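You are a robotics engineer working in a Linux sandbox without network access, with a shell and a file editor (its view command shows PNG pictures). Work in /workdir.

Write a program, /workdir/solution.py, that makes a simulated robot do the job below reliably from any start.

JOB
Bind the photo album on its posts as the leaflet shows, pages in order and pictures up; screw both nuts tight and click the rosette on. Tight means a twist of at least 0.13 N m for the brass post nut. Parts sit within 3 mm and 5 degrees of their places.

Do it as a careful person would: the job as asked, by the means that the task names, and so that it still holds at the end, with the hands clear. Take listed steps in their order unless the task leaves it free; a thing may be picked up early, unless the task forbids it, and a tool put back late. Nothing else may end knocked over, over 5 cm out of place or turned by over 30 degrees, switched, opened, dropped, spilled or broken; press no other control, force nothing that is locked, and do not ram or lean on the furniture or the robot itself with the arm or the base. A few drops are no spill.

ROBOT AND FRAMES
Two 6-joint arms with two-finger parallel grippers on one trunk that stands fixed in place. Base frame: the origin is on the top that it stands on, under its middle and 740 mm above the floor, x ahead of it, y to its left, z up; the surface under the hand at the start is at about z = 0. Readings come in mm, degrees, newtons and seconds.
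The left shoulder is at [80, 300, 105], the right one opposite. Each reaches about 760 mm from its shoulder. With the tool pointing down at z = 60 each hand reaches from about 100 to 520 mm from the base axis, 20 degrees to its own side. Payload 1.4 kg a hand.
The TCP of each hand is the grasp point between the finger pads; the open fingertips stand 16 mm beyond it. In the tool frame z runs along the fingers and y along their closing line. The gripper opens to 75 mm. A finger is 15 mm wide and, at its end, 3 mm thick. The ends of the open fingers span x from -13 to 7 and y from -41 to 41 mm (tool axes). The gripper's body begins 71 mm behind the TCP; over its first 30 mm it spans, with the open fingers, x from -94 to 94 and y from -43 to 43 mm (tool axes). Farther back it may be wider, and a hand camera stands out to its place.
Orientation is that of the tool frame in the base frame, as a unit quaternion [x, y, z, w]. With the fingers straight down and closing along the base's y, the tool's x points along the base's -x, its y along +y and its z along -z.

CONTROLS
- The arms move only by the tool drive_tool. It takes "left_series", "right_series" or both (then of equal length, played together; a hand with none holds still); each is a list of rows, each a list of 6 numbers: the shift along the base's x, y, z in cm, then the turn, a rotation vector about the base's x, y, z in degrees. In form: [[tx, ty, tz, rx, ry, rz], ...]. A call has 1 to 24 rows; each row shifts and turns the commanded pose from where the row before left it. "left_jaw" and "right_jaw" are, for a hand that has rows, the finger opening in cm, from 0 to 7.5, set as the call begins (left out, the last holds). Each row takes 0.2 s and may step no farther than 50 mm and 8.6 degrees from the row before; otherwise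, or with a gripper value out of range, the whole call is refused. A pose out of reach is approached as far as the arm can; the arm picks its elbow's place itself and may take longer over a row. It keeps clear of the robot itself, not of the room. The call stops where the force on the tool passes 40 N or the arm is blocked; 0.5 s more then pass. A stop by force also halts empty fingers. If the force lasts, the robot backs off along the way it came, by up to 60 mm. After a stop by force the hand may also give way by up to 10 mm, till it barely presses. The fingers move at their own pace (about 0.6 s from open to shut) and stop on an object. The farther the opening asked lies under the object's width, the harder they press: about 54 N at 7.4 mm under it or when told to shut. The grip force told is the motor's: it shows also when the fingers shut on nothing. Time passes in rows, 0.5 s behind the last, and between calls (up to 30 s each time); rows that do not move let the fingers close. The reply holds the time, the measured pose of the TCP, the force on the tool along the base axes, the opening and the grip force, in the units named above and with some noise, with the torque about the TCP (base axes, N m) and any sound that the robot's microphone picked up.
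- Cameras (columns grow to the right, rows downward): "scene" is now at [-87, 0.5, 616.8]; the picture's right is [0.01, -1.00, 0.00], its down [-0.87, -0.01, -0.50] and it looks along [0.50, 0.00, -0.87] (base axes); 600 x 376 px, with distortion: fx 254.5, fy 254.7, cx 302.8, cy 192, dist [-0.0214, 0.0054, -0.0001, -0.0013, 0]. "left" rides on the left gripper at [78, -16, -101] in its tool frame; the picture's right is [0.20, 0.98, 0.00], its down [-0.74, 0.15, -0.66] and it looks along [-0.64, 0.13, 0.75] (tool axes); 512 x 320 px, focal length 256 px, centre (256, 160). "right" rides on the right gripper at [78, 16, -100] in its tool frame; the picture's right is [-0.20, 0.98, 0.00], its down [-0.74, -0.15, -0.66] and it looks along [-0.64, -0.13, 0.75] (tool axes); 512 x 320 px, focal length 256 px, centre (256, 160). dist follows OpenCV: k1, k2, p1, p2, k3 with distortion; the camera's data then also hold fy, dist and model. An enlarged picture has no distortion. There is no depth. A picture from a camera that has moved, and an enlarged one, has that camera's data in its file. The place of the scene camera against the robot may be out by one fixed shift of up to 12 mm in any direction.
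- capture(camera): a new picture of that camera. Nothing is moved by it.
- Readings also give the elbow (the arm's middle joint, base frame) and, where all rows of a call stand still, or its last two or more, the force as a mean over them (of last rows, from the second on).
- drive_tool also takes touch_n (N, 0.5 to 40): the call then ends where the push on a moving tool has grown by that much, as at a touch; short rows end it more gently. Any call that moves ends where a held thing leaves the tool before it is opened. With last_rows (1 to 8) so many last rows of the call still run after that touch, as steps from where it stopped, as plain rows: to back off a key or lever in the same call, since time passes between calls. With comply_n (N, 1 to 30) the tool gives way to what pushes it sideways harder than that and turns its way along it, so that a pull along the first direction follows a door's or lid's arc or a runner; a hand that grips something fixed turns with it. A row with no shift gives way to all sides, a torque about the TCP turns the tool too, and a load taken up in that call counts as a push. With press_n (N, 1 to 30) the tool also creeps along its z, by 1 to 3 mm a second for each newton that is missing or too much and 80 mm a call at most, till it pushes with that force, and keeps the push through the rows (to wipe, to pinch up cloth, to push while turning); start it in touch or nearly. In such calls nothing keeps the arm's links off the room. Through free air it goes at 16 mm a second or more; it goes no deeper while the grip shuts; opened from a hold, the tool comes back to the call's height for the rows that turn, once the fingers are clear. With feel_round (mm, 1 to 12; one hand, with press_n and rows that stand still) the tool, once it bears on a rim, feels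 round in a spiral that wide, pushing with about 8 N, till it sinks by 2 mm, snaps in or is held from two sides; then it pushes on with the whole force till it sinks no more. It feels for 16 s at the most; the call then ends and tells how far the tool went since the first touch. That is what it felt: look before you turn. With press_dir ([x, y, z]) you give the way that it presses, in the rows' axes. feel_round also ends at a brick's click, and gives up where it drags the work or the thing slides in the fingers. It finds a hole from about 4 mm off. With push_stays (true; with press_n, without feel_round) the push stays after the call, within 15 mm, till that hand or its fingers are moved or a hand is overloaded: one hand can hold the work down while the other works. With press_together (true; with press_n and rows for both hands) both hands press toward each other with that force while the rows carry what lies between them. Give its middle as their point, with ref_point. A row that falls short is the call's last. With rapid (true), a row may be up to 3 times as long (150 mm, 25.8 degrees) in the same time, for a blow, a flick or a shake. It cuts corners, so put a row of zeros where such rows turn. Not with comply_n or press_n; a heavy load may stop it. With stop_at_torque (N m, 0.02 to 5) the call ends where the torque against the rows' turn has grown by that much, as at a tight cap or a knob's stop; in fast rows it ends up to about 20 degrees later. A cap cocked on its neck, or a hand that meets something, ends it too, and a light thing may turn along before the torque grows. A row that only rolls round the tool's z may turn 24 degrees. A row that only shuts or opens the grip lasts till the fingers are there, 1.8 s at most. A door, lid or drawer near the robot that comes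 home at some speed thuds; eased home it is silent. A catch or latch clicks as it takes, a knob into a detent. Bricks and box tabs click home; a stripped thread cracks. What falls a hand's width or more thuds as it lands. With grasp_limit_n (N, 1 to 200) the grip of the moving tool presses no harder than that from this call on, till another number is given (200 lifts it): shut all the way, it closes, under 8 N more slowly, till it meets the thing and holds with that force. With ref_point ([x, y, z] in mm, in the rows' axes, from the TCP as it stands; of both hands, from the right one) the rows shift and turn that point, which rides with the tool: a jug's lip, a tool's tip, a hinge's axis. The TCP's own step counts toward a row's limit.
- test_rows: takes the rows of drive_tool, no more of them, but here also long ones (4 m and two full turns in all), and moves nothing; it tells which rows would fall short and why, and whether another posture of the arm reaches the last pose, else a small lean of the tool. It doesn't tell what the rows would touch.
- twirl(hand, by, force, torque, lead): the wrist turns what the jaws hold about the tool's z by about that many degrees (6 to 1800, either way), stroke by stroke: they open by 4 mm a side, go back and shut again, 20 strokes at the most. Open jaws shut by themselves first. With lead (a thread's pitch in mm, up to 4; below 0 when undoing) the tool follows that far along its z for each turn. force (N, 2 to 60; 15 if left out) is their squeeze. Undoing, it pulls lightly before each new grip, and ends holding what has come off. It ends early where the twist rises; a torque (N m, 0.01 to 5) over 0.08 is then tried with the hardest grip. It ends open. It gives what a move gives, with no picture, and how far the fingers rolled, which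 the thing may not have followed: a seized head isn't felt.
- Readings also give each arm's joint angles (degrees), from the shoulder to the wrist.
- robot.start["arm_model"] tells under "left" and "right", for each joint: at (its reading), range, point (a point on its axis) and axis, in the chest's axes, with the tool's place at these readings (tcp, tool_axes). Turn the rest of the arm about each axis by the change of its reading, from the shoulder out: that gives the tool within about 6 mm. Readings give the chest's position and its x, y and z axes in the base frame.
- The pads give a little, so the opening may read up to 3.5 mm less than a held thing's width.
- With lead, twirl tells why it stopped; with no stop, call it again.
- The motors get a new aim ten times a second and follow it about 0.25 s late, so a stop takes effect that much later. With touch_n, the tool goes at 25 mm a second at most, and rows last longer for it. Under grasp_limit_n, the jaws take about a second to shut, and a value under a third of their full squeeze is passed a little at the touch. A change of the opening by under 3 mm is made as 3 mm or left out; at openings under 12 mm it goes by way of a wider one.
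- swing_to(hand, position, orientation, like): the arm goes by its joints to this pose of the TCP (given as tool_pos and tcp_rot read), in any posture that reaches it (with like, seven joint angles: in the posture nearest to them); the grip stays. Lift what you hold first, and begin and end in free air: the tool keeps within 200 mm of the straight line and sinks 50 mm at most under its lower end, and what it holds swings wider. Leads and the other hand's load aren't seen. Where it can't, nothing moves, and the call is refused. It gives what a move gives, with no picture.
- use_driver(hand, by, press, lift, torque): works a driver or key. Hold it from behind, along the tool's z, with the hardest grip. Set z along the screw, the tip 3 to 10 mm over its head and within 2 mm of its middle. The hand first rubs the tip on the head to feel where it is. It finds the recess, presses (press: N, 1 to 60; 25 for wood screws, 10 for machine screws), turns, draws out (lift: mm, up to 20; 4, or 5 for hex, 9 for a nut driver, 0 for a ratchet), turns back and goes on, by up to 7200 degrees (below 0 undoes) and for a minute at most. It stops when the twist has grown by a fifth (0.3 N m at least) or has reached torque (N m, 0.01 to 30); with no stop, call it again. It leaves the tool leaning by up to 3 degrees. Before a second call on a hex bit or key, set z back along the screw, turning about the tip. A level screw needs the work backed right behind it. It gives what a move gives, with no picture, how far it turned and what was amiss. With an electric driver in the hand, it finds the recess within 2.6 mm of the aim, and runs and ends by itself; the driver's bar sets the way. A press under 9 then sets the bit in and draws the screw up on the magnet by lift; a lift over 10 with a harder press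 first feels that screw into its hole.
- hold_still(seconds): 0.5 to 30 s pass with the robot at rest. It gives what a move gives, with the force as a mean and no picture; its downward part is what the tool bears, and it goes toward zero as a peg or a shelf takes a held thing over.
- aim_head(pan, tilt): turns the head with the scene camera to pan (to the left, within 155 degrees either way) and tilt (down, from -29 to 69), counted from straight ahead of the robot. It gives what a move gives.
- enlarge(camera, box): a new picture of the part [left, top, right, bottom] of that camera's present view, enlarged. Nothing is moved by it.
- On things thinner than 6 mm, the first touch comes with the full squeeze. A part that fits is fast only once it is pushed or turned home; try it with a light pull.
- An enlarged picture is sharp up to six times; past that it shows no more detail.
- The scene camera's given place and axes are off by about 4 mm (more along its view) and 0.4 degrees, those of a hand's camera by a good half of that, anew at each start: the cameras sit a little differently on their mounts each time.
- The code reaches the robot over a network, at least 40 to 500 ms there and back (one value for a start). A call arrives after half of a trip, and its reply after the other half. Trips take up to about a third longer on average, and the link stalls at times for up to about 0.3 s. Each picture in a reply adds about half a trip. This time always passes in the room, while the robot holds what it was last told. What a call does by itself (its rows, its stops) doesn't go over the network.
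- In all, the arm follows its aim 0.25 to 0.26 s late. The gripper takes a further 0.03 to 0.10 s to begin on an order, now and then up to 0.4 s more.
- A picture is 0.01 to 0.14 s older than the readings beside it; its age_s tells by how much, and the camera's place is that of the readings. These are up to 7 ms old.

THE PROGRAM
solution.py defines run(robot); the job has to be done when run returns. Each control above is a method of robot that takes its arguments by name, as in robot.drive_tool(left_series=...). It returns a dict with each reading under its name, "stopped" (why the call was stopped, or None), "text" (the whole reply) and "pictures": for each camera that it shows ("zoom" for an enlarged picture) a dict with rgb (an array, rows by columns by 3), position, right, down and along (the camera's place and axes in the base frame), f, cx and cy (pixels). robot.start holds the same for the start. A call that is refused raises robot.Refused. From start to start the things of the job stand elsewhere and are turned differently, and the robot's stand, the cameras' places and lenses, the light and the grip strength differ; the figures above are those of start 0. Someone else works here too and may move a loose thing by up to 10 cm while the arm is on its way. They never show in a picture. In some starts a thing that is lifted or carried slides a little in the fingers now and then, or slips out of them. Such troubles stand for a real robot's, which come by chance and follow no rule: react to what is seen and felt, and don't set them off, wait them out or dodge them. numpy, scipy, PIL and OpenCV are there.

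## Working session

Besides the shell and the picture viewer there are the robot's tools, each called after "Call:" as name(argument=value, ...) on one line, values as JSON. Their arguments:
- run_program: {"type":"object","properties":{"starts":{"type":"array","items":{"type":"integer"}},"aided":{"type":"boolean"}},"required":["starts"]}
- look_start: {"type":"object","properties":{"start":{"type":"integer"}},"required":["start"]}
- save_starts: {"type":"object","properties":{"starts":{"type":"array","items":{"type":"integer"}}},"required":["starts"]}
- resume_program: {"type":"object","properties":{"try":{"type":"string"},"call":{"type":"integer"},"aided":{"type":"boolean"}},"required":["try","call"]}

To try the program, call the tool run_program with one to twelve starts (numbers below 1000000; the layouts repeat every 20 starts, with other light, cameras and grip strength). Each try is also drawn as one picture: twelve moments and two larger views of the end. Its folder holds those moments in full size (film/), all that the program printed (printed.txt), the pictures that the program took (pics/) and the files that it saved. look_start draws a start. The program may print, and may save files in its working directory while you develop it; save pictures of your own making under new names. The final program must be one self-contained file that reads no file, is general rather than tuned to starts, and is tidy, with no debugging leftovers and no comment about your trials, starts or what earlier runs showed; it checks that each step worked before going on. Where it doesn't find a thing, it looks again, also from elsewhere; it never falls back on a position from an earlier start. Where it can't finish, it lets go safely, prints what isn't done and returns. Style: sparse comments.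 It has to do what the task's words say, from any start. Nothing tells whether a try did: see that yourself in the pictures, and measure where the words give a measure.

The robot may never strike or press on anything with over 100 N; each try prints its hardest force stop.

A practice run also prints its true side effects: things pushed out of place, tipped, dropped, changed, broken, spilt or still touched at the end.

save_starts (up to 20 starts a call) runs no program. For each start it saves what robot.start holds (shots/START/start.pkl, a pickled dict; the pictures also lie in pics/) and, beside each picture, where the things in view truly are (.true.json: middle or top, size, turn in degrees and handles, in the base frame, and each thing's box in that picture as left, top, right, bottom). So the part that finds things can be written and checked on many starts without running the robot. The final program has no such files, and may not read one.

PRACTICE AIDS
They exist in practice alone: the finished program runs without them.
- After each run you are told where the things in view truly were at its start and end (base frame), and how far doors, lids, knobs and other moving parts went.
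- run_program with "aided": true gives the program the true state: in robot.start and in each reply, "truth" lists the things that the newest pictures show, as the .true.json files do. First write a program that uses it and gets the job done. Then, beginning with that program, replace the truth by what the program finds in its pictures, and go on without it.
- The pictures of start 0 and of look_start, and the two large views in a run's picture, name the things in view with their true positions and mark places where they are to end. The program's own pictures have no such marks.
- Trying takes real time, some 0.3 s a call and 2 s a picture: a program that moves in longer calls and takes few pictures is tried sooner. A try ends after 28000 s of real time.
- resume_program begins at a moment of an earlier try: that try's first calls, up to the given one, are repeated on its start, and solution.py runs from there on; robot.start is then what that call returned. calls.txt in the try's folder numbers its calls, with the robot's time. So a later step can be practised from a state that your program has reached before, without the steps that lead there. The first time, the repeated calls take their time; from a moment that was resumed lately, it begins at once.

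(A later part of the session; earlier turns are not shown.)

Call:
run_program(starts=[40,46,50,54,57,58,41,42,45,47,49,52], aided=true)

```text
start 40: the program ran to its end; ended at 1938 s after 1266 calls; force stops 1, the hardest at 41 N; side effects: none; picture: runs/041_start40/film.png
truly, at the start (base frame, mm): blue album page middle [341.0, 282.0, 23.0], turned -90.0 degrees; brown spacer strip middle [255.0, -108.0, 21.0], turned -90.0 degrees; yellow album page middle [515.0, -108.0, 23.0], turned -90.0 degrees; brown spacer strip middle [305.0, -108.0, 21.0], turned -90.0 degrees; pink album page middle [515.0, 282.0, 23.0], turned -90.0 degrees; brown spacer strip middle [355.0, -108.0, 21.0], turned -90.0 degrees; green album page middle [254.0, 282.0, 23.0], turned -90.0 degrees; brown spacer strip middle [455.0, 87.0, 21.0], turned -90.0 degrees; orange album page middle [428.0, -108.0, 23.0], turned -90.0 degrees; brown spacer strip middle [505.0, 87.0, 21.0], turned -90.0 degrees; teal front cover middle [428.0, 282.0, 24.0], turned -90.0 degrees; brass post nut middle [187.0, 244.0, 10.0], turned -90.0 degrees; brass post nut middle [143.0, 143.0, 7.0], turned 139.0 degrees; red rosette stud middle [239.0, 66.0, 15.0], turned -153.0 degrees; letter e block middle [418.0, -282.0, 21.0], turned -93.0 degrees; heart block middle [344.0, -282.0, 21.0], turned -89.0 degrees
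truly, at the end (base frame, mm): blue album page middle [357.0, 88.0, 20.0], turned -89.0 degrees; yellow album page middle [356.0, 89.0, 27.0], turned -89.0 degrees; pink album page middle [355.0, 87.0, 34.0], turned -89.0 degrees; green album page middle [354.0, 88.0, 41.0], turned -89.0 degrees; brown spacer strip middle [374.0, 88.0, 44.0], turned -89.0 degrees; orange album page middle [354.0, 88.0, 47.0], turned -89.0 degrees; brown spacer strip middle [505.0, 88.0, 21.0], turned -90.0 degrees; teal front cover middle [354.0, 88.0, 58.0], turned -89.0 degrees; brass post nut middle [372.0, 138.0, 63.0], turned 5.0 degrees; brass post nut middle [374.0, 38.0, 63.0], turned -112.0 degrees; red rosette stud middle [347.0, 87.0, 65.0], turned 57.0 degrees; letter o block middle [270.0, -357.0, 21.0], turned -96.0 degrees; red ribbon spool middle [254.0, 439.0, 32.0], turned 0.0 degrees; letter t block middle [344.0, -357.0, 21.0], turned -87.0 degrees; letter k block middle [270.0, -282.0, 21.0], turned -85.0 degrees; pink ribbon spool middle [254.0, 495.0, 32.0], turned 0.0 degrees
3  83.93  73.63] 179.56 [ 0.1 -3.9 17.7]
[1260 1921s 3371r] depth [-0.6   0.17 -6.38] (56, 0.72) [([347.0, 87.0, 65.0], 57.0, 8)]
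The album is bound.
 real 3378s

start 46: the program ran to its end; ended at 950 s after 937 calls; force stops 0; side effects: none; picture: runs/041_start46/film.png
truly, at the start (base frame, mm): blue album page middle [341.0, 382.0, 23.0], turned -90.0 degrees; brown spacer strip middle [255.0, -8.0, 21.0], turned -90.0 degrees; yellow album page middle [515.0, -8.0, 23.0], turned -90.0 degrees; brown spacer strip middle [305.0, -8.0, 21.0], turned -90.0 degrees; pink album page middle [515.0, 382.0, 23.0], turned -90.0 degrees; brown spacer strip middle [355.0, -8.0, 21.0], turned -90.0 degrees; green album page middle [254.0, 382.0, 23.0], turned -90.0 degrees; brown spacer strip middle [455.0, 187.0, 21.0], turned -90.0 degrees; orange album page middle [428.0, -8.0, 23.0], turned -90.0 degrees; brown spacer strip middle [505.0, 187.0, 21.0], turned -90.0 degrees; teal front cover middle [428.0, 382.0, 24.0], turned -90.0 degrees; brass post nut middle [91.0, 82.0, 7.0], turned 12.0 degrees; brass post nut middle [239.0, 256.0, 16.0], turned 104.0 degrees; red rosette stud middle [175.0, 58.0, 6.0], turned 102.0 degrees; letter w block middle [418.0, -257.0, 21.0], turned -91.0 degrees; letter t block middle [344.0, -257.0, 21.0], turned -87.0 degrees
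truly, at the end (base frame, mm): blue album page middle [350.0, 188.0, 17.0], turned -91.0 degrees; yellow album page middle [351.0, 188.0, 24.0], turned -91.0 degrees; pink album page middle [351.0, 188.0, 31.0], turned -91.0 degrees; green album page middle [350.0, 187.0, 38.0], turned -91.0 degrees; orange album page middle [351.0, 187.0, 45.0], turned -90.0 degrees; brown spacer strip middle [370.0, 188.0, 47.0], turned -90.0 degrees; teal front cover middle [351.0, 189.0, 54.0], turned -90.0 degrees; brass post nut middle [370.0, 138.0, 61.0], turned -84.0 degrees; brass post nut middle [371.0, 238.0, 61.0], turned -36.0 degrees; red rosette stud middle [343.0, 189.0, 60.0], turned 162.0 degrees; iron chase middle [350.0, -417.0, 17.0], turned -90.0 degrees; letter o block middle [270.0, -257.0, 21.0], turned -96.0 degrees; green project board middle [380.0, -417.0, 9.0], turned -90.0 degrees; letter t block middle [344.0, -257.0, 21.0], turned -87.0 degrees; red ribbon spool middle [254.0, 539.0, 32.0], turned 0.0 degrees; letter w block middle [418.0, -257.0, 21.0], turned -91.0 degrees
7 186.3   72.31] 179.43 [ 1.  -4.  14.4]
[930 936s 1468r] depth [ 0.19 -0.07 -6.92] (50, 0.65) [([343.0, 189.0, 60.0], 162.0, 1)]
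The album is bound.
 real 1473s

start 50: the program ran to its end; ended at 745 s after 916 calls; force stops 0; side effects: none; picture: runs/041_start50/film.png
truly, at the start (base frame, mm): blue album page middle [341.0, 482.0, 23.0], turned -90.0 degrees; brown spacer strip middle [255.0, 92.0, 21.0], turned -90.0 degrees; yellow album page middle [515.0, 92.0, 23.0], turned -90.0 degrees; brown spacer strip middle [305.0, 92.0, 21.0], turned -90.0 degrees; pink album page middle [515.0, 482.0, 23.0], turned -90.0 degrees; brown spacer strip middle [355.0, 92.0, 21.0], turned -90.0 degrees; green album page middle [254.0, 482.0, 23.0], turned -90.0 degrees; brown spacer strip middle [455.0, 287.0, 21.0], turned -90.0 degrees; orange album page middle [428.0, 92.0, 23.0], turned -90.0 degrees; brown spacer strip middle [505.0, 287.0, 21.0], turned -90.0 degrees; teal front cover middle [428.0, 482.0, 24.0], turned -90.0 degrees; brass post nut middle [74.0, 446.0, 7.0], turned -21.0 degrees; brass post nut middle [298.0, 345.0, 16.0], turned -178.0 degrees; red rosette stud middle [291.0, 289.0, 15.0], turned 30.0 degrees; iron chase middle [350.0, -317.0, 17.0], turned -90.0 degrees; green project board middle [380.0, -317.0, 9.0], turned -90.0 degrees
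truly, at the end (base frame, mm): blue album page middle [350.0, 288.0, 18.0], turned -90.0 degrees; brown spacer strip middle [370.0, 288.0, 19.0], turned -90.0 degrees; yellow album page middle [350.0, 288.0, 24.0], turned -90.0 degrees; brown spacer strip middle [370.0, 288.0, 26.0], turned -90.0 degrees; pink album page middle [350.0, 288.0, 31.0], turned -90.0 degrees; brown spacer strip middle [370.0, 288.0, 33.0], turned -90.0 degrees; green album page middle [351.0, 287.0, 38.0], turned -90.0 degrees; brown spacer strip middle [371.0, 287.0, 40.0], turned -90.0 degrees; orange album page middle [429.0, 93.0, 23.0], turned -90.0 degrees; brown spacer strip middle [505.0, 287.0, 21.0], turned -90.0 degrees; teal front cover middle [428.0, 482.0, 24.0], turned -90.0 degrees; brass post nut middle [298.0, 345.0, 16.0], turned -178.0 degrees; red rosette stud middle [291.0, 289.0, 15.0], turned 30.0 degrees; iron chase middle [350.0, -317.0, 17.0], turned -90.0 degrees; teal back cover middle [351.0, 288.0, 37.0], turned -90.0 degrees; green project board middle [380.0, -317.0, 9.0], turned -90.0 degrees
.68 -0.41  0.16  0.    0.24] [ 2.7 -1.5  4.3]
Not done: the orange part, the spacer part, the cover part, the first nut, the second nut, the rosette.
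 real 1307s

start 54: the program ran to its end; ended at 1380 s after 1226 calls; force stops 0; side effects: none; picture: runs/041_start54/film.png
truly, at the start (base frame, mm): blue album page middle [341.0, 332.0, 23.0], turned -90.0 degrees; brown spacer strip middle [255.0, -58.0, 21.0], turned -90.0 degrees; yellow album page middle [515.0, -58.0, 23.0], turned -90.0 degrees; brown spacer strip middle [305.0, -58.0, 21.0], turned -90.0 degrees; pink album page middle [515.0, 332.0, 23.0], turned -90.0 degrees; brown spacer strip middle [355.0, -58.0, 21.0], turned -90.0 degrees; green album page middle [254.0, 332.0, 23.0], turned -90.0 degrees; brown spacer strip middle [455.0, 137.0, 21.0], turned -90.0 degrees; orange album page middle [428.0, -58.0, 23.0], turned -90.0 degrees; brown spacer strip middle [505.0, 137.0, 21.0], turned -90.0 degrees; teal front cover middle [428.0, 332.0, 24.0], turned -90.0 degrees; brass post nut middle [168.0, 292.0, 7.0], turned 41.0 degrees; brass post nut middle [250.0, 234.0, 16.0], turned -1.0 degrees; red rosette stud middle [115.0, 108.0, 6.0], turned 70.0 degrees; letter w block middle [418.0, -307.0, 21.0], turned -91.0 degrees; letter t block middle [344.0, -307.0, 21.0], turned -87.0 degrees
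truly, at the end (base frame, mm): blue album page middle [350.0, 138.0, 17.0], turned -90.0 degrees; yellow album page middle [351.0, 137.0, 24.0], turned -90.0 degrees; pink album page middle [351.0, 138.0, 31.0], turned -90.0 degrees; green album page middle [351.0, 138.0, 38.0], turned -91.0 degrees; brown spacer strip middle [371.0, 138.0, 40.0], turned -91.0 degrees; orange album page middle [351.0, 138.0, 45.0], turned -91.0 degrees; brown spacer strip middle [371.0, 138.0, 47.0], turned -91.0 degrees; teal front cover middle [351.0, 138.0, 54.0], turned -91.0 degrees; brass post nut middle [370.0, 88.0, 61.0], turned -177.0 degrees; brass post nut middle [371.0, 188.0, 61.0], turned -163.0 degrees; red rosette stud middle [343.0, 138.0, 60.0], turned 107.0 degrees; letter o block middle [270.0, -307.0, 21.0], turned -96.0 degrees; letter t block middle [344.0, -307.0, 21.0], turned -87.0 degrees; red ribbon spool middle [254.0, 489.0, 32.0], turned 0.0 degrees; iron chase middle [350.0, -467.0, 17.0], turned -90.0 degrees; letter k block middle [270.0, -232.0, 21.0], turned -85.0 degrees
143.2   69.59] 179.28 [-2.9 -3.5 18.2]
[1219 1366s 1999r] depth [ 0.16 -0.03 -6.82] (49, 0.64) [([343.0, 138.0, 60.0], 107.0, 1)]
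The album is bound.
 real 2005s

start 57: the program ran to its end; ended at 1303 s after 1207 calls; force stops 0; side effects: none; picture: runs/041_start57/film.png
truly, at the start (base frame, mm): blue album page middle [341.0, 282.0, 23.0], turned -90.0 degrees; brown spacer strip middle [255.0, -108.0, 21.0], turned -90.0 degrees; yellow album page middle [515.0, -108.0, 23.0], turned -90.0 degrees; brown spacer strip middle [305.0, -108.0, 21.0], turned -90.0 degrees; pink album page middle [515.0, 282.0, 23.0], turned -90.0 degrees; brown spacer strip middle [355.0, -108.0, 21.0], turned -90.0 degrees; green album page middle [254.0, 282.0, 23.0], turned -90.0 degrees; brown spacer strip middle [455.0, 87.0, 21.0], turned -90.0 degrees; orange album page middle [428.0, -108.0, 23.0], turned -90.0 degrees; brown spacer strip middle [505.0, 87.0, 21.0], turned -90.0 degrees; teal front cover middle [428.0, 282.0, 24.0], turned -90.0 degrees; brass post nut middle [187.0, -99.0, 10.0], turned -88.0 degrees; brass post nut middle [406.0, 128.0, 16.0], turned 126.0 degrees; red rosette stud middle [144.0, 162.0, 6.0], turned 116.0 degrees; letter e block middle [418.0, -282.0, 21.0], turned -93.0 degrees; heart block middle [344.0, -282.0, 21.0], turned -89.0 degrees
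truly, at the end (base frame, mm): blue album page middle [351.0, 88.0, 17.0], turned -90.0 degrees; yellow album page middle [350.0, 88.0, 24.0], turned -90.0 degrees; pink album page middle [350.0, 88.0, 31.0], turned -90.0 degrees; green album page middle [350.0, 88.0, 38.0], turned -90.0 degrees; brown spacer strip middle [370.0, 88.0, 40.0], turned -90.0 degrees; orange album page middle [350.0, 87.0, 45.0], turned -90.0 degrees; brown spacer strip middle [370.0, 88.0, 47.0], turned -90.0 degrees; teal front cover middle [350.0, 89.0, 54.0], turned -90.0 degrees; brass post nut middle [370.0, 38.0, 61.0], turned 26.0 degrees; brass post nut middle [370.0, 138.0, 61.0], turned -64.0 degrees; red rosette stud middle [342.0, 89.0, 60.0], turned 74.0 degrees; letter o block middle [270.0, -357.0, 21.0], turned -96.0 degrees; red ribbon spool middle [254.0, 439.0, 32.0], turned 0.0 degrees; letter t block middle [344.0, -357.0, 21.0], turned -87.0 degrees; letter k block middle [270.0, -282.0, 21.0], turned -85.0 degrees; pink ribbon spool middle [254.0, 495.0, 32.0], turned 0.0 degrees
88  91.38  70.39] 179.06 [ 1.1 -3.5 16. ]
[1200 1288s 1883r] depth [ 0.61 -0.17 -6.1 ] (54, 0.7) [([342.0, 89.0, 60.0], 74.0, 1)]
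The album is bound.
 real 1889s

start 58: the program ran to its end; ended at 894 s after 656 calls; force stops 0; side effects: none; picture: runs/041_start58/film.png
truly, at the start (base frame, mm): blue album page middle [341.0, 382.0, 23.0], turned -90.0 degrees; brown spacer strip middle [255.0, -8.0, 21.0], turned -90.0 degrees; yellow album page middle [515.0, -8.0, 23.0], turned -90.0 degrees; brown spacer strip middle [305.0, -8.0, 21.0], turned -90.0 degrees; pink album page middle [515.0, 382.0, 23.0], turned -90.0 degrees; brown spacer strip middle [355.0, -8.0, 21.0], turned -90.0 degrees; green album page middle [254.0, 382.0, 23.0], turned -90.0 degrees; brown spacer strip middle [455.0, 187.0, 21.0], turned -90.0 degrees; orange album page middle [428.0, -8.0, 23.0], turned -90.0 degrees; brown spacer strip middle [505.0, 187.0, 21.0], turned -90.0 degrees; teal front cover middle [428.0, 382.0, 24.0], turned -90.0 degrees; brass post nut middle [150.0, 266.0, 7.0], turned -58.0 degrees; brass post nut middle [156.0, -12.0, 7.0], turned 51.0 degrees; letter w block middle [418.0, -257.0, 21.0], turned -91.0 degrees; letter t block middle [344.0, -257.0, 21.0], turned -87.0 degrees; letter n block middle [492.0, -257.0, 21.0], turned -95.0 degrees
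truly, at the end (base frame, mm): blue album page middle [351.0, 187.0, 18.0], turned -90.0 degrees; brown spacer strip middle [371.0, 187.0, 19.0], turned -90.0 degrees; yellow album page middle [351.0, 187.0, 25.0], turned -90.0 degrees; brown spacer strip middle [371.0, 188.0, 26.0], turned -90.0 degrees; pink album page middle [351.0, 187.0, 32.0], turned -90.0 degrees; brown spacer strip middle [370.0, 187.0, 55.0], turned -90.0 degrees; green album page middle [254.0, 382.0, 23.0], turned -90.0 degrees; brown spacer strip middle [455.0, 187.0, 21.0], turned -90.0 degrees; orange album page middle [428.0, -8.0, 23.0], turned -90.0 degrees; brown spacer strip middle [505.0, 187.0, 21.0], turned -90.0 degrees; teal front cover middle [428.0, 382.0, 24.0], turned -90.0 degrees; brass post nut middle [150.0, 266.0, 7.0], turned -58.0 degrees; brass post nut middle [156.0, -12.0, 7.0], turned 51.0 degrees; iron chase middle [350.0, -417.0, 17.0], turned -90.0 degrees; letter o block middle [270.0, -257.0, 21.0], turned -96.0 degrees; green project board middle [380.0, -417.0, 9.0], turned -90.0 degrees
done: the spacer part, the green part, the spacer part, the orange part, the spacer part, the cover part, the first nut, the second nut, the rosette.
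 real 1057s

start 41: the program ran to its end; ended at 186 s after 220 calls; force stops 0; side effects: none; picture: runs/041_start41/film.png
truly, at the start (base frame, mm): blue album page middle [341.0, 282.0, 23.0], turned -90.0 degrees; brown spacer strip middle [255.0, -108.0, 21.0], turned -90.0 degrees; yellow album page middle [515.0, -108.0, 23.0], turned -90.0 degrees; brown spacer strip middle [305.0, -108.0, 21.0], turned -90.0 degrees; pink album page middle [515.0, 282.0, 23.0], turned -90.0 degrees; brown spacer strip middle [355.0, -108.0, 21.0], turned -90.0 degrees; green album page middle [254.0, 282.0, 23.0], turned -90.0 degrees; brown spacer strip middle [455.0, 87.0, 21.0], turned -90.0 degrees; orange album page middle [428.0, -108.0, 23.0], turned -90.0 degrees; brown spacer strip middle [505.0, 87.0, 21.0], turned -90.0 degrees; teal front cover middle [428.0, 282.0, 24.0], turned -90.0 degrees; brass post nut middle [417.0, 146.0, 16.0], turned 123.0 degrees; brass post nut middle [406.0, 42.0, 16.0], turned -19.0 degrees; red rosette stud middle [162.0, -58.0, 6.0], turned -163.0 degrees; letter e block middle [418.0, -282.0, 21.0], turned -93.0 degrees; heart block middle [344.0, -282.0, 21.0], turned -89.0 degrees
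truly, at the end (base frame, mm): blue album page middle [341.0, 282.0, 23.0], turned -90.0 degrees; brown spacer strip middle [255.0, -108.0, 21.0], turned -90.0 degrees; yellow album page middle [515.0, -108.0, 23.0], turned -90.0 degrees; brown spacer strip middle [305.0, -108.0, 21.0], turned -90.0 degrees; pink album page middle [515.0, 282.0, 23.0], turned -90.0 degrees; brown spacer strip middle [355.0, -108.0, 21.0], turned -90.0 degrees; green album page middle [254.0, 282.0, 23.0], turned -90.0 degrees; brown spacer strip middle [455.0, 87.0, 21.0], turned -90.0 degrees; orange album page middle [428.0, -108.0, 23.0], turned -90.0 degrees; brown spacer strip middle [505.0, 87.0, 21.0], turned -90.0 degrees; teal front cover middle [428.0, 282.0, 24.0], turned -90.0 degrees; brass post nut middle [417.0, 146.0, 16.0], turned 123.0 degrees; brass post nut middle [406.0, 42.0, 16.0], turned -19.0 degrees; red rosette stud middle [162.0, -58.0, 6.0], turned -163.0 degrees; letter o block middle [270.0, -357.0, 21.0], turned -96.0 degrees; red ribbon spool middle [254.0, 439.0, 32.0], turned 0.0 degrees
part, the spacer part, the green part, the spacer part, the orange part, the spacer part, the cover part, the first nut, the second nut, the rosette.
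 real 159s

start 42: the program ran to its end; ended at 1362 s after 1168 calls; force stops 0; side effects: none; picture: runs/041_start42/film.png
truly, at the start (base frame, mm): blue album page middle [341.0, 282.0, 23.0], turned -90.0 degrees; brown spacer strip middle [255.0, -108.0, 21.0], turned -90.0 degrees; yellow album page middle [515.0, -108.0, 23.0], turned -90.0 degrees; brown spacer strip middle [305.0, -108.0, 21.0], turned -90.0 degrees; pink album page middle [515.0, 282.0, 23.0], turned -90.0 degrees; brown spacer strip middle [355.0, -108.0, 21.0], turned -90.0 degrees; green album page middle [254.0, 282.0, 23.0], turned -90.0 degrees; brown spacer strip middle [455.0, 87.0, 21.0], turned -90.0 degrees; orange album page middle [428.0, -108.0, 23.0], turned -90.0 degrees; brown spacer strip middle [505.0, 87.0, 21.0], turned -90.0 degrees; teal front cover middle [428.0, 282.0, 24.0], turned -90.0 degrees; brass post nut middle [136.0, 124.0, 7.0], turned -26.0 degrees; brass post nut middle [273.0, 5.0, 16.0], turned 86.0 degrees; red rosette stud middle [217.0, 64.0, 15.0], turned 91.0 degrees; letter e block middle [418.0, -282.0, 21.0], turned -93.0 degrees; heart block middle [344.0, -282.0, 21.0], turned -89.0 degrees
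truly, at the end (base frame, mm): blue album page middle [350.0, 88.0, 17.0], turned -91.0 degrees; yellow album page middle [350.0, 88.0, 24.0], turned -91.0 degrees; pink album page middle [350.0, 88.0, 31.0], turned -91.0 degrees; green album page middle [350.0, 88.0, 38.0], turned -91.0 degrees; orange album page middle [351.0, 88.0, 45.0], turned -91.0 degrees; brown spacer strip middle [370.0, 88.0, 47.0], turned -90.0 degrees; teal front cover middle [350.0, 89.0, 54.0], turned -91.0 degrees; brass post nut middle [370.0, 38.0, 61.0], turned -129.0 degrees; brass post nut middle [371.0, 138.0, 61.0], turned 73.0 degrees; red rosette stud middle [342.0, 89.0, 60.0], turned 133.0 degrees; letter o block middle [270.0, -357.0, 21.0], turned -96.0 degrees; red ribbon spool middle [254.0, 439.0, 32.0], turned 0.0 degrees; letter t block middle [344.0, -357.0, 21.0], turned -87.0 degrees; letter k block middle [270.0, -282.0, 21.0], turned -85.0 degrees; pink ribbon spool middle [254.0, 495.0, 32.0], turned 0.0 degrees; yellow ribbon spool middle [171.0, 439.0, 32.0], turned 0.0 degrees
  89.66  69.65] 179.01 [ 0.6 -2.1 13. ]
[1161 1347s 2096r] depth [-0.15  0.03 -7.01] (53, 0.68) [([342.0, 89.0, 60.0], 133.0, 1)]
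The album is bound.
 real 2102s

start 45: the program ran to its end; ended at 1164 s after 1034 calls; force stops 0; side effects: none; picture: runs/041_start45/film.png
truly, at the start (base frame, mm): blue album page middle [341.0, 282.0, 23.0], turned -90.0 degrees; brown spacer strip middle [255.0, -108.0, 21.0], turned -90.0 degrees; yellow album page middle [515.0, -108.0, 23.0], turned -90.0 degrees; brown spacer strip middle [305.0, -108.0, 21.0], turned -90.0 degrees; pink album page middle [515.0, 282.0, 23.0], turned -90.0 degrees; brown spacer strip middle [355.0, -108.0, 21.0], turned -90.0 degrees; green album page middle [254.0, 282.0, 23.0], turned -90.0 degrees; brown spacer strip middle [455.0, 87.0, 21.0], turned -90.0 degrees; orange album page middle [428.0, -108.0, 23.0], turned -90.0 degrees; brown spacer strip middle [505.0, 87.0, 21.0], turned -90.0 degrees; teal front cover middle [428.0, 282.0, 24.0], turned -90.0 degrees; brass post nut middle [123.0, -18.0, 7.0], turned 163.0 degrees; brass post nut middle [147.0, 60.0, 7.0], turned 19.0 degrees; red rosette stud middle [236.0, 22.0, 15.0], turned 78.0 degrees; letter e block middle [418.0, -282.0, 21.0], turned -93.0 degrees; heart block middle [344.0, -282.0, 21.0], turned -89.0 degrees
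truly, at the end (base frame, mm): blue album page middle [350.0, 86.0, 17.0], turned -90.0 degrees; yellow album page middle [350.0, 87.0, 24.0], turned -90.0 degrees; pink album page middle [350.0, 87.0, 31.0], turned -90.0 degrees; green album page middle [350.0, 87.0, 38.0], turned -90.0 degrees; brown spacer strip middle [370.0, 87.0, 40.0], turned -90.0 degrees; orange album page middle [350.0, 88.0, 45.0], turned -90.0 degrees; brown spacer strip middle [370.0, 87.0, 47.0], turned -90.0 degrees; teal front cover middle [350.0, 87.0, 54.0], turned -90.0 degrees; brass post nut middle [370.0, 37.0, 61.0], turned -17.0 degrees; brass post nut middle [370.0, 137.0, 61.0], turned 14.0 degrees; red rosette stud middle [342.0, 87.0, 60.0], turned -75.0 degrees; letter o block middle [270.0, -357.0, 21.0], turned -96.0 degrees; red ribbon spool middle [254.0, 439.0, 32.0], turned 0.0 degrees; letter t block middle [344.0, -357.0, 21.0], turned -87.0 degrees; letter k block middle [270.0, -282.0, 21.0], turned -85.0 degrees; pink ribbon spool middle [254.0, 495.0, 32.0], turned 0.0 degrees
  86.28  67.5 ] 178.82 [-1.2 -0.7 11.2]
[1027 1149s 1762r] depth [ 0.56 -0.16 -6.06] (50, 0.65) [([342.0, 87.0, 60.0], -75.0, 1)]
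The album is bound.
 real 1768s

start 47: the program ran to its end; ended at 1260 s after 1174 calls; force stops 0; side effects: none; picture: runs/041_start47/film.png
truly, at the start (base frame, mm): blue album page middle [341.0, 282.0, 23.0], turned -90.0 degrees; brown spacer strip middle [255.0, -108.0, 21.0], turned -90.0 degrees; yellow album page middle [515.0, -108.0, 23.0], turned -90.0 degrees; brown spacer strip middle [305.0, -108.0, 21.0], turned -90.0 degrees; pink album page middle [515.0, 282.0, 23.0], turned -90.0 degrees; brown spacer strip middle [355.0, -108.0, 21.0], turned -90.0 degrees; green album page middle [254.0, 282.0, 23.0], turned -90.0 degrees; brown spacer strip middle [455.0, 87.0, 21.0], turned -90.0 degrees; orange album page middle [428.0, -108.0, 23.0], turned -90.0 degrees; brown spacer strip middle [505.0, 87.0, 21.0], turned -90.0 degrees; teal front cover middle [428.0, 282.0, 24.0], turned -90.0 degrees; brass post nut middle [233.0, 161.0, 16.0], turned 57.0 degrees; brass post nut middle [102.0, 176.0, 7.0], turned 30.0 degrees; red rosette stud middle [116.0, 55.0, 6.0], turned -49.0 degrees; letter e block middle [418.0, -282.0, 21.0], turned -93.0 degrees; heart block middle [344.0, -282.0, 21.0], turned -89.0 degrees
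truly, at the end (base frame, mm): blue album page middle [350.0, 88.0, 17.0], turned -90.0 degrees; yellow album page middle [350.0, 88.0, 24.0], turned -90.0 degrees; pink album page middle [350.0, 88.0, 31.0], turned -90.0 degrees; green album page middle [351.0, 88.0, 38.0], turned -90.0 degrees; brown spacer strip middle [370.0, 88.0, 40.0], turned -90.0 degrees; orange album page middle [350.0, 88.0, 45.0], turned -90.0 degrees; brown spacer strip middle [370.0, 88.0, 47.0], turned -90.0 degrees; teal front cover middle [350.0, 88.0, 54.0], turned -90.0 degrees; brass post nut middle [370.0, 138.0, 61.0], turned -39.0 degrees; brass post nut middle [370.0, 38.0, 61.0], turned -78.0 degrees; red rosette stud middle [342.0, 88.0, 60.0], turned -135.0 degrees; red ribbon spool middle [254.0, 439.0, 32.0], turned 0.0 degrees; letter o block middle [270.0, -357.0, 21.0], turned -96.0 degrees; letter t block middle [344.0, -357.0, 21.0], turned -87.0 degrees; letter k block middle [270.0, -282.0, 21.0], turned -85.0 degrees; pink ribbon spool middle [254.0, 495.0, 32.0], turned 0.0 degrees
 86.91  71.55] 179.61 [-0.2 -3.7 15.3]
[1167 1246s 1760r] depth [ 0.42 -0.11 -6.66] (51, 0.66) [([342.0, 88.0, 60.0], -135.0, 1)]
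The album is bound.
 real 1765s

start 49: the program ran to its end; ended at 1242 s after 1096 calls; force stops 0; side effects: none; picture: runs/041_start49/film.png
truly, at the start (base frame, mm): blue album page middle [291.0, 332.0, 23.0], turned -90.0 degrees; brown spacer strip middle [205.0, -58.0, 21.0], turned -90.0 degrees; yellow album page middle [465.0, -58.0, 23.0], turned -90.0 degrees; brown spacer strip middle [255.0, -58.0, 21.0], turned -90.0 degrees; pink album page middle [465.0, 332.0, 23.0], turned -90.0 degrees; brown spacer strip middle [305.0, -58.0, 21.0], turned -90.0 degrees; green album page middle [204.0, 332.0, 23.0], turned -90.0 degrees; brown spacer strip middle [405.0, 137.0, 21.0], turned -90.0 degrees; orange album page middle [378.0, -58.0, 23.0], turned -90.0 degrees; brown spacer strip middle [455.0, 137.0, 21.0], turned -90.0 degrees; teal front cover middle [378.0, 332.0, 24.0], turned -90.0 degrees; brass post nut middle [162.0, 134.0, 16.0], turned 23.0 degrees; brass post nut middle [231.0, 200.0, 16.0], turned -19.0 degrees; red rosette stud middle [365.0, 198.0, 15.0], turned 31.0 degrees; letter w block middle [368.0, -307.0, 21.0], turned -91.0 degrees; letter n block middle [442.0, -307.0, 21.0], turned -95.0 degrees
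truly, at the end (base frame, mm): blue album page middle [300.0, 138.0, 17.0], turned -90.0 degrees; yellow album page middle [301.0, 138.0, 24.0], turned -90.0 degrees; pink album page middle [301.0, 138.0, 31.0], turned -90.0 degrees; green album page middle [301.0, 138.0, 38.0], turned -90.0 degrees; brown spacer strip middle [321.0, 137.0, 40.0], turned -90.0 degrees; orange album page middle [301.0, 138.0, 45.0], turned -90.0 degrees; brown spacer strip middle [321.0, 138.0, 47.0], turned -90.0 degrees; teal front cover middle [301.0, 138.0, 54.0], turned -90.0 degrees; brass post nut middle [320.0, 88.0, 61.0], turned -135.0 degrees; brass post nut middle [321.0, 188.0, 61.0], turned -85.0 degrees; red rosette stud middle [293.0, 138.0, 60.0], turned -77.0 degrees; letter t block middle [294.0, -307.0, 21.0], turned -87.0 degrees; letter o block middle [220.0, -307.0, 21.0], turned -96.0 degrees; iron chase middle [300.0, -467.0, 17.0], turned -90.0 degrees; letter w block middle [368.0, -307.0, 21.0], turned -91.0 degrees; red ribbon spool middle [204.0, 489.0, 32.0], turned 0.0 degrees
137.24  71.62] 179.73 [-0.2 -1.8 10.7]
[1089 1227s 1873r] depth [ 0.11 -0.04 -6.83] (49, 0.64) [([293.0, 138.0, 60.0], -77.0, 1)]
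The album is bound.
 real 1878s

start 52: the program ran to its end; ended at 1608 s after 1125 calls; force stops 0; side effects: album back tipped; picture: runs/041_start52/film.png
truly, at the start (base frame, mm): blue album page middle [341.0, 282.0, 23.0], turned -90.0 degrees; brown spacer strip middle [255.0, -108.0, 21.0], turned -90.0 degrees; yellow album page middle [515.0, -108.0, 23.0], turned -90.0 degrees; brown spacer strip middle [305.0, -108.0, 21.0], turned -90.0 degrees; pink album page middle [515.0, 282.0, 23.0], turned -90.0 degrees; brown spacer strip middle [355.0, -108.0, 21.0], turned -90.0 degrees; green album page middle [254.0, 282.0, 23.0], turned -90.0 degrees; brown spacer strip middle [455.0, 87.0, 21.0], turned -90.0 degrees; orange album page middle [428.0, -108.0, 23.0], turned -90.0 degrees; brown spacer strip middle [505.0, 87.0, 21.0], turned -90.0 degrees; teal front cover middle [428.0, 282.0, 24.0], turned -90.0 degrees; brass post nut middle [206.0, -13.0, 16.0], turned 26.0 degrees; brass post nut middle [204.0, -148.0, 16.0], turned -167.0 degrees; red rosette stud middle [192.0, 183.0, 12.0], turned -130.0 degrees; letter e block middle [418.0, -282.0, 21.0], turned -93.0 degrees; heart block middle [344.0, -282.0, 21.0], turned -89.0 degrees
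truly, at the end (base frame, mm): blue album page middle [317.0, 85.0, 41.0], turned -91.0 degrees; brown spacer strip middle [313.0, 85.0, 61.0], turned -91.0 degrees; yellow album page middle [310.0, 86.0, 41.0], turned -91.0 degrees; brown spacer strip middle [306.0, 86.0, 60.0], turned -92.0 degrees; pink album page middle [304.0, 86.0, 39.0], turned -91.0 degrees; brown spacer strip middle [299.0, 86.0, 59.0], turned -91.0 degrees; green album page middle [297.0, 86.0, 38.0], turned -91.0 degrees; brown spacer strip middle [292.0, 86.0, 58.0], turned -91.0 degrees; orange album page middle [290.0, 85.0, 37.0], turned -91.0 degrees; brown spacer strip middle [285.0, 86.0, 57.0], turned -91.0 degrees; teal front cover middle [281.0, 86.0, 37.0], turned -91.0 degrees; brass post nut middle [271.0, 136.0, 54.0], turned -38.0 degrees; brass post nut middle [270.0, 36.0, 55.0], turned -90.0 degrees; red rosette stud middle [191.0, 183.0, 11.0], turned -132.0 degrees; letter o block middle [270.0, -357.0, 21.0], turned -96.0 degrees; red ribbon spool middle [254.0, 439.0, 32.0], turned 0.0 degrees
in sight_posts
    raise Trouble('the posts are not in sight')
<run_path>.Trouble: the posts are not in sight

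Not done: the second nut, the rosette.
 real 2606s
```

```bash
cd /workdir && for s in 40 46 50 54 57 58 41 42 45 47 49 52; do echo "== $s"; grep -E "^Trouble|^While" runs/041_start$s/log.txt runs/041_start$s/printed.txt -h | sort | uniq -c | head -8; done; ls runs/041_start41 | head
```

```text
== 40
      1 Trouble with the rosette: the rosette does not go on.
      2 Trouble with the spacer part: the spacer part does not go on the posts.
== 46
== 50
      6 Trouble with the orange part: the orange part does not go on the posts.
      1 Trouble with the spacer part: the spacer part does not go on the posts.
      3 While clearing the left hand: the left arm does not get where it should.
== 54
== 57
      3 Trouble with the spacer part: the spacer part does not go on the posts.
== 58
      6 Trouble with the spacer part: the spacer part sticks on the posts.
== 41
      6 Trouble with finding the album: the album and its parts were not found.
== 42
      2 Trouble with the spacer part: the spacer part does not go on the posts.
      1 Trouble with the spacer part: the spacer part is askew in the fingers.
      1 Trouble with the spacer part: the spacer part sticks on the posts.
== 45
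      1 Trouble with the spacer part: the spacer part does not go on the posts.
== 47
      1 Trouble with the spacer part: the spacer part does not go on the posts.
      1 Trouble with the spacer part: the spacer part is askew in the fingers.
== 49
      1 Trouble with the cover part: the cover part is askew in the fingers.
      1 Trouble with the cover part: the cover part slipped out of the fingers.
      3 Trouble with the orange part: the orange part does not go on the posts.
      1 While clearing the left hand: the left arm does not get where it should.
      1 While clearing the right hand: the right arm does not get where it should.
== 52
      1 Trouble with the cover part: the cover part does not go on the posts.
      1 Trouble with the second nut: the fingers do not find the nut on its post.
      1 Trouble with the second nut: the nut is not seen in the fingers.
      4 Trouble with the second nut: the posts are not in sight.
      1 Trouble with the spacer part: the spacer part does not go on the posts.
calls.txt
film
film.png
log.txt
pics
printed.txt
rec.pkl
solution.py
state0.pkl
state110.pkl
```

```bash
cd /workdir && head -60 runs/041_start41/log.txt | cut -c1-200; ls runs/041_start41/pics | head -40 | tr '\n' ' '
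```

```text
[0 0s 0r] SAVED 0
[9 12s 8r] confirm back [355.    95.21  11.13] -0.16 (164, 0.79) []
[10 12s 9r] posts [354.37  95.22  11.08] (8, 0.28)
[10 12s 9r] posts [355.    95.21  11.13] (0, 0.0)
[11 12s 9r] confirm back [439.09 293.91  15.88] -0.14 (182, 0.99) []
[12 12s 10r] posts [439.09 293.91  15.88] (0, 0.0)
[12 12s 10r] posts [439.09 293.91  15.88] (0, 0.0)
[13 12s 10r] confirm back [402.78  48.28  10.85] 91.18 (43, 0.24) []
[14 12s 11r] confirm back [308.69 143.63  10.3 ] 89.37 (47, 0.24) []
[19 17s 15r] confirm back [352.84  95.18  11.4 ] -0.02 (182, 0.82) []
[20 17s 15r] posts [353.42  95.19  11.72] (5, 0.17)
[20 17s 15r] posts [352.84  95.18  11.4 ] (0, 0.0)
[21 17s 15r] confirm back [437.1  293.33  15.99] -0.08 (180, 0.99) []
[22 17s 16r] posts [437.1  293.33  15.99] (0, 0.0)
[22 17s 16r] posts [437.1  293.33  15.99] (0, 0.0)
[23 17s 17r] confirm back [306.66  47.54   9.71] 89.8 (40, 0.21) []
[24 17s 17r] confirm back [306.66 143.66  10.27] 89.53 (46, 0.24) []
[29 23s 20r] confirm back [356.96  94.41  11.02] -0.07 (185, 0.83) []
[30 23s 21r] posts [356.62  94.39  11.02] (8, 0.28)
[30 23s 21r] posts [356.96  94.41  11.02] (0, 0.0)
[31 23s 21r] confirm back [440.73 293.51  16.31] -0.18 (219, 0.98) []
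[32 23s 22r] posts [440.73 293.51  16.31] (0, 0.0)
[32 23s 22r] posts [440.73 293.51  16.31] (0, 0.0)
[33 23s 22r] confirm back [ 458.31 -535.98    5.71] -0.24 (52, 0.31) []
[34 23s 23r] confirm back [ 229.78 -304.54    7.91] -0.21 (39, 0.18) []
Trouble with finding the album: the album and its parts were not found.
[34 23s 23r] TROUBLE Traceback (most recent call last):
  File "solution.py", line 1830, in work
    step(*arguments)
    ~~~~^^^^^^^^^^^^
  File "solution.py", line 1016, in survey
    raise Trouble('the album and its parts were not found')
<run_path>.Trouble: the album and its parts were not found

[38 34s 27r] SAVED 38
[45 42s 34r] confirm back [354.44  95.27  12.01] -0.14 (175, 0.85) []
[46 42s 34r] posts [353.79  95.15  11.95] (8, 0.28)
[46 42s 34r] posts [354.44  95.27  12.01] (0, 0.0)
[47 42s 35r] confirm back [438.93 293.81  16.14] -0.18 (183, 0.99) []
[48 42s 35r] posts [438.93 293.81  16.14] (0, 0.0)
[48 42s 35r] posts [438.93 293.81  16.14] (0, 0.0)
[49 42s 36r] confirm back [402.47  47.25  10.64] 90.12 (34, 0.19) []
[50 42s 36r] confirm back [308.53 143.59  10.58] 89.43 (47, 0.24) []
[55 48s 40r] confirm back [352.82  95.16  11.52] -0.02 (183, 0.82) []
[56 48s 41r] posts [354.86  95.39  11.89] (6, 0.2)
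[56 48s 41r] posts [352.82  95.16  11.52] (0, 0.0)
[57 48s 41r] confirm back [437.17 293.3   16.05] -0.08 (178, 0.98) []
[58 48s 42r] posts [437.17 293.3   16.05] (0, 0.0)
[58 48s 42r] posts [437.17 293.3   16.05] (0, 0.0)
[59 48s 42r] confirm back [306.71  47.52   9.75] 89.88 (40, 0.21) []
[60 48s 43r] confirm back [306.73 143.78  10.35] 89.34 (47, 0.25) []
[65 53s 46r] confirm back [357.09  94.39  10.97] -0.04 (186, 0.83) []
[66 53s 46r] posts [356.42  94.25  11.04] (10, 0.34)
[66 53s 46r] posts [357.09  94.39  10.97] (0, 0.0)
[67 53s 47r] confirm back [440.3  293.14  16.88] -0.18 (220, 0.99) []
[68 53s 47r] posts [440.3  293.14  16.88] (0, 0.0)
[68 53s 47r] posts [440.3  293.14  16.88] (0, 0.0)
[69 53s 48r] confirm back [ 459.93 -530.9     4.17] -0.25 (50, 0.3) []
[70 53s 48r] confirm back [ 231.46 -304.53    7.83] -2.34 (34, 0.16) []
Trouble with finding the album: the album and its parts were not found.
000_left.json 000_left.png 000_right.json 000_right.png 000_scene.json 000_scene.png 009_scene.json 009_scene.png 010_zoom.json 010_zoom.png 011_zoom.json 011_zoom.png 012_zoom.json 012_zoom.png 013_zoom.json 013_zoom.png 014_zoom.json 014_zoom.png 015_zoom.json 015_zoom.png 016_zoom.json 016_zoom.png 020_scene.json 020_scene.png 021_zoom.json 021_zoom.png 022_zoom.json 022_zoom.png 023_zoom.json 023_zoom.png 024_zoom.json 024_zoom.png 025_zoom.json 025_zoom.png 026_zoom.json 026_zoom.png 027_zoom.json 027_zoom.png 031_scene.json 031_scene.png 
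```

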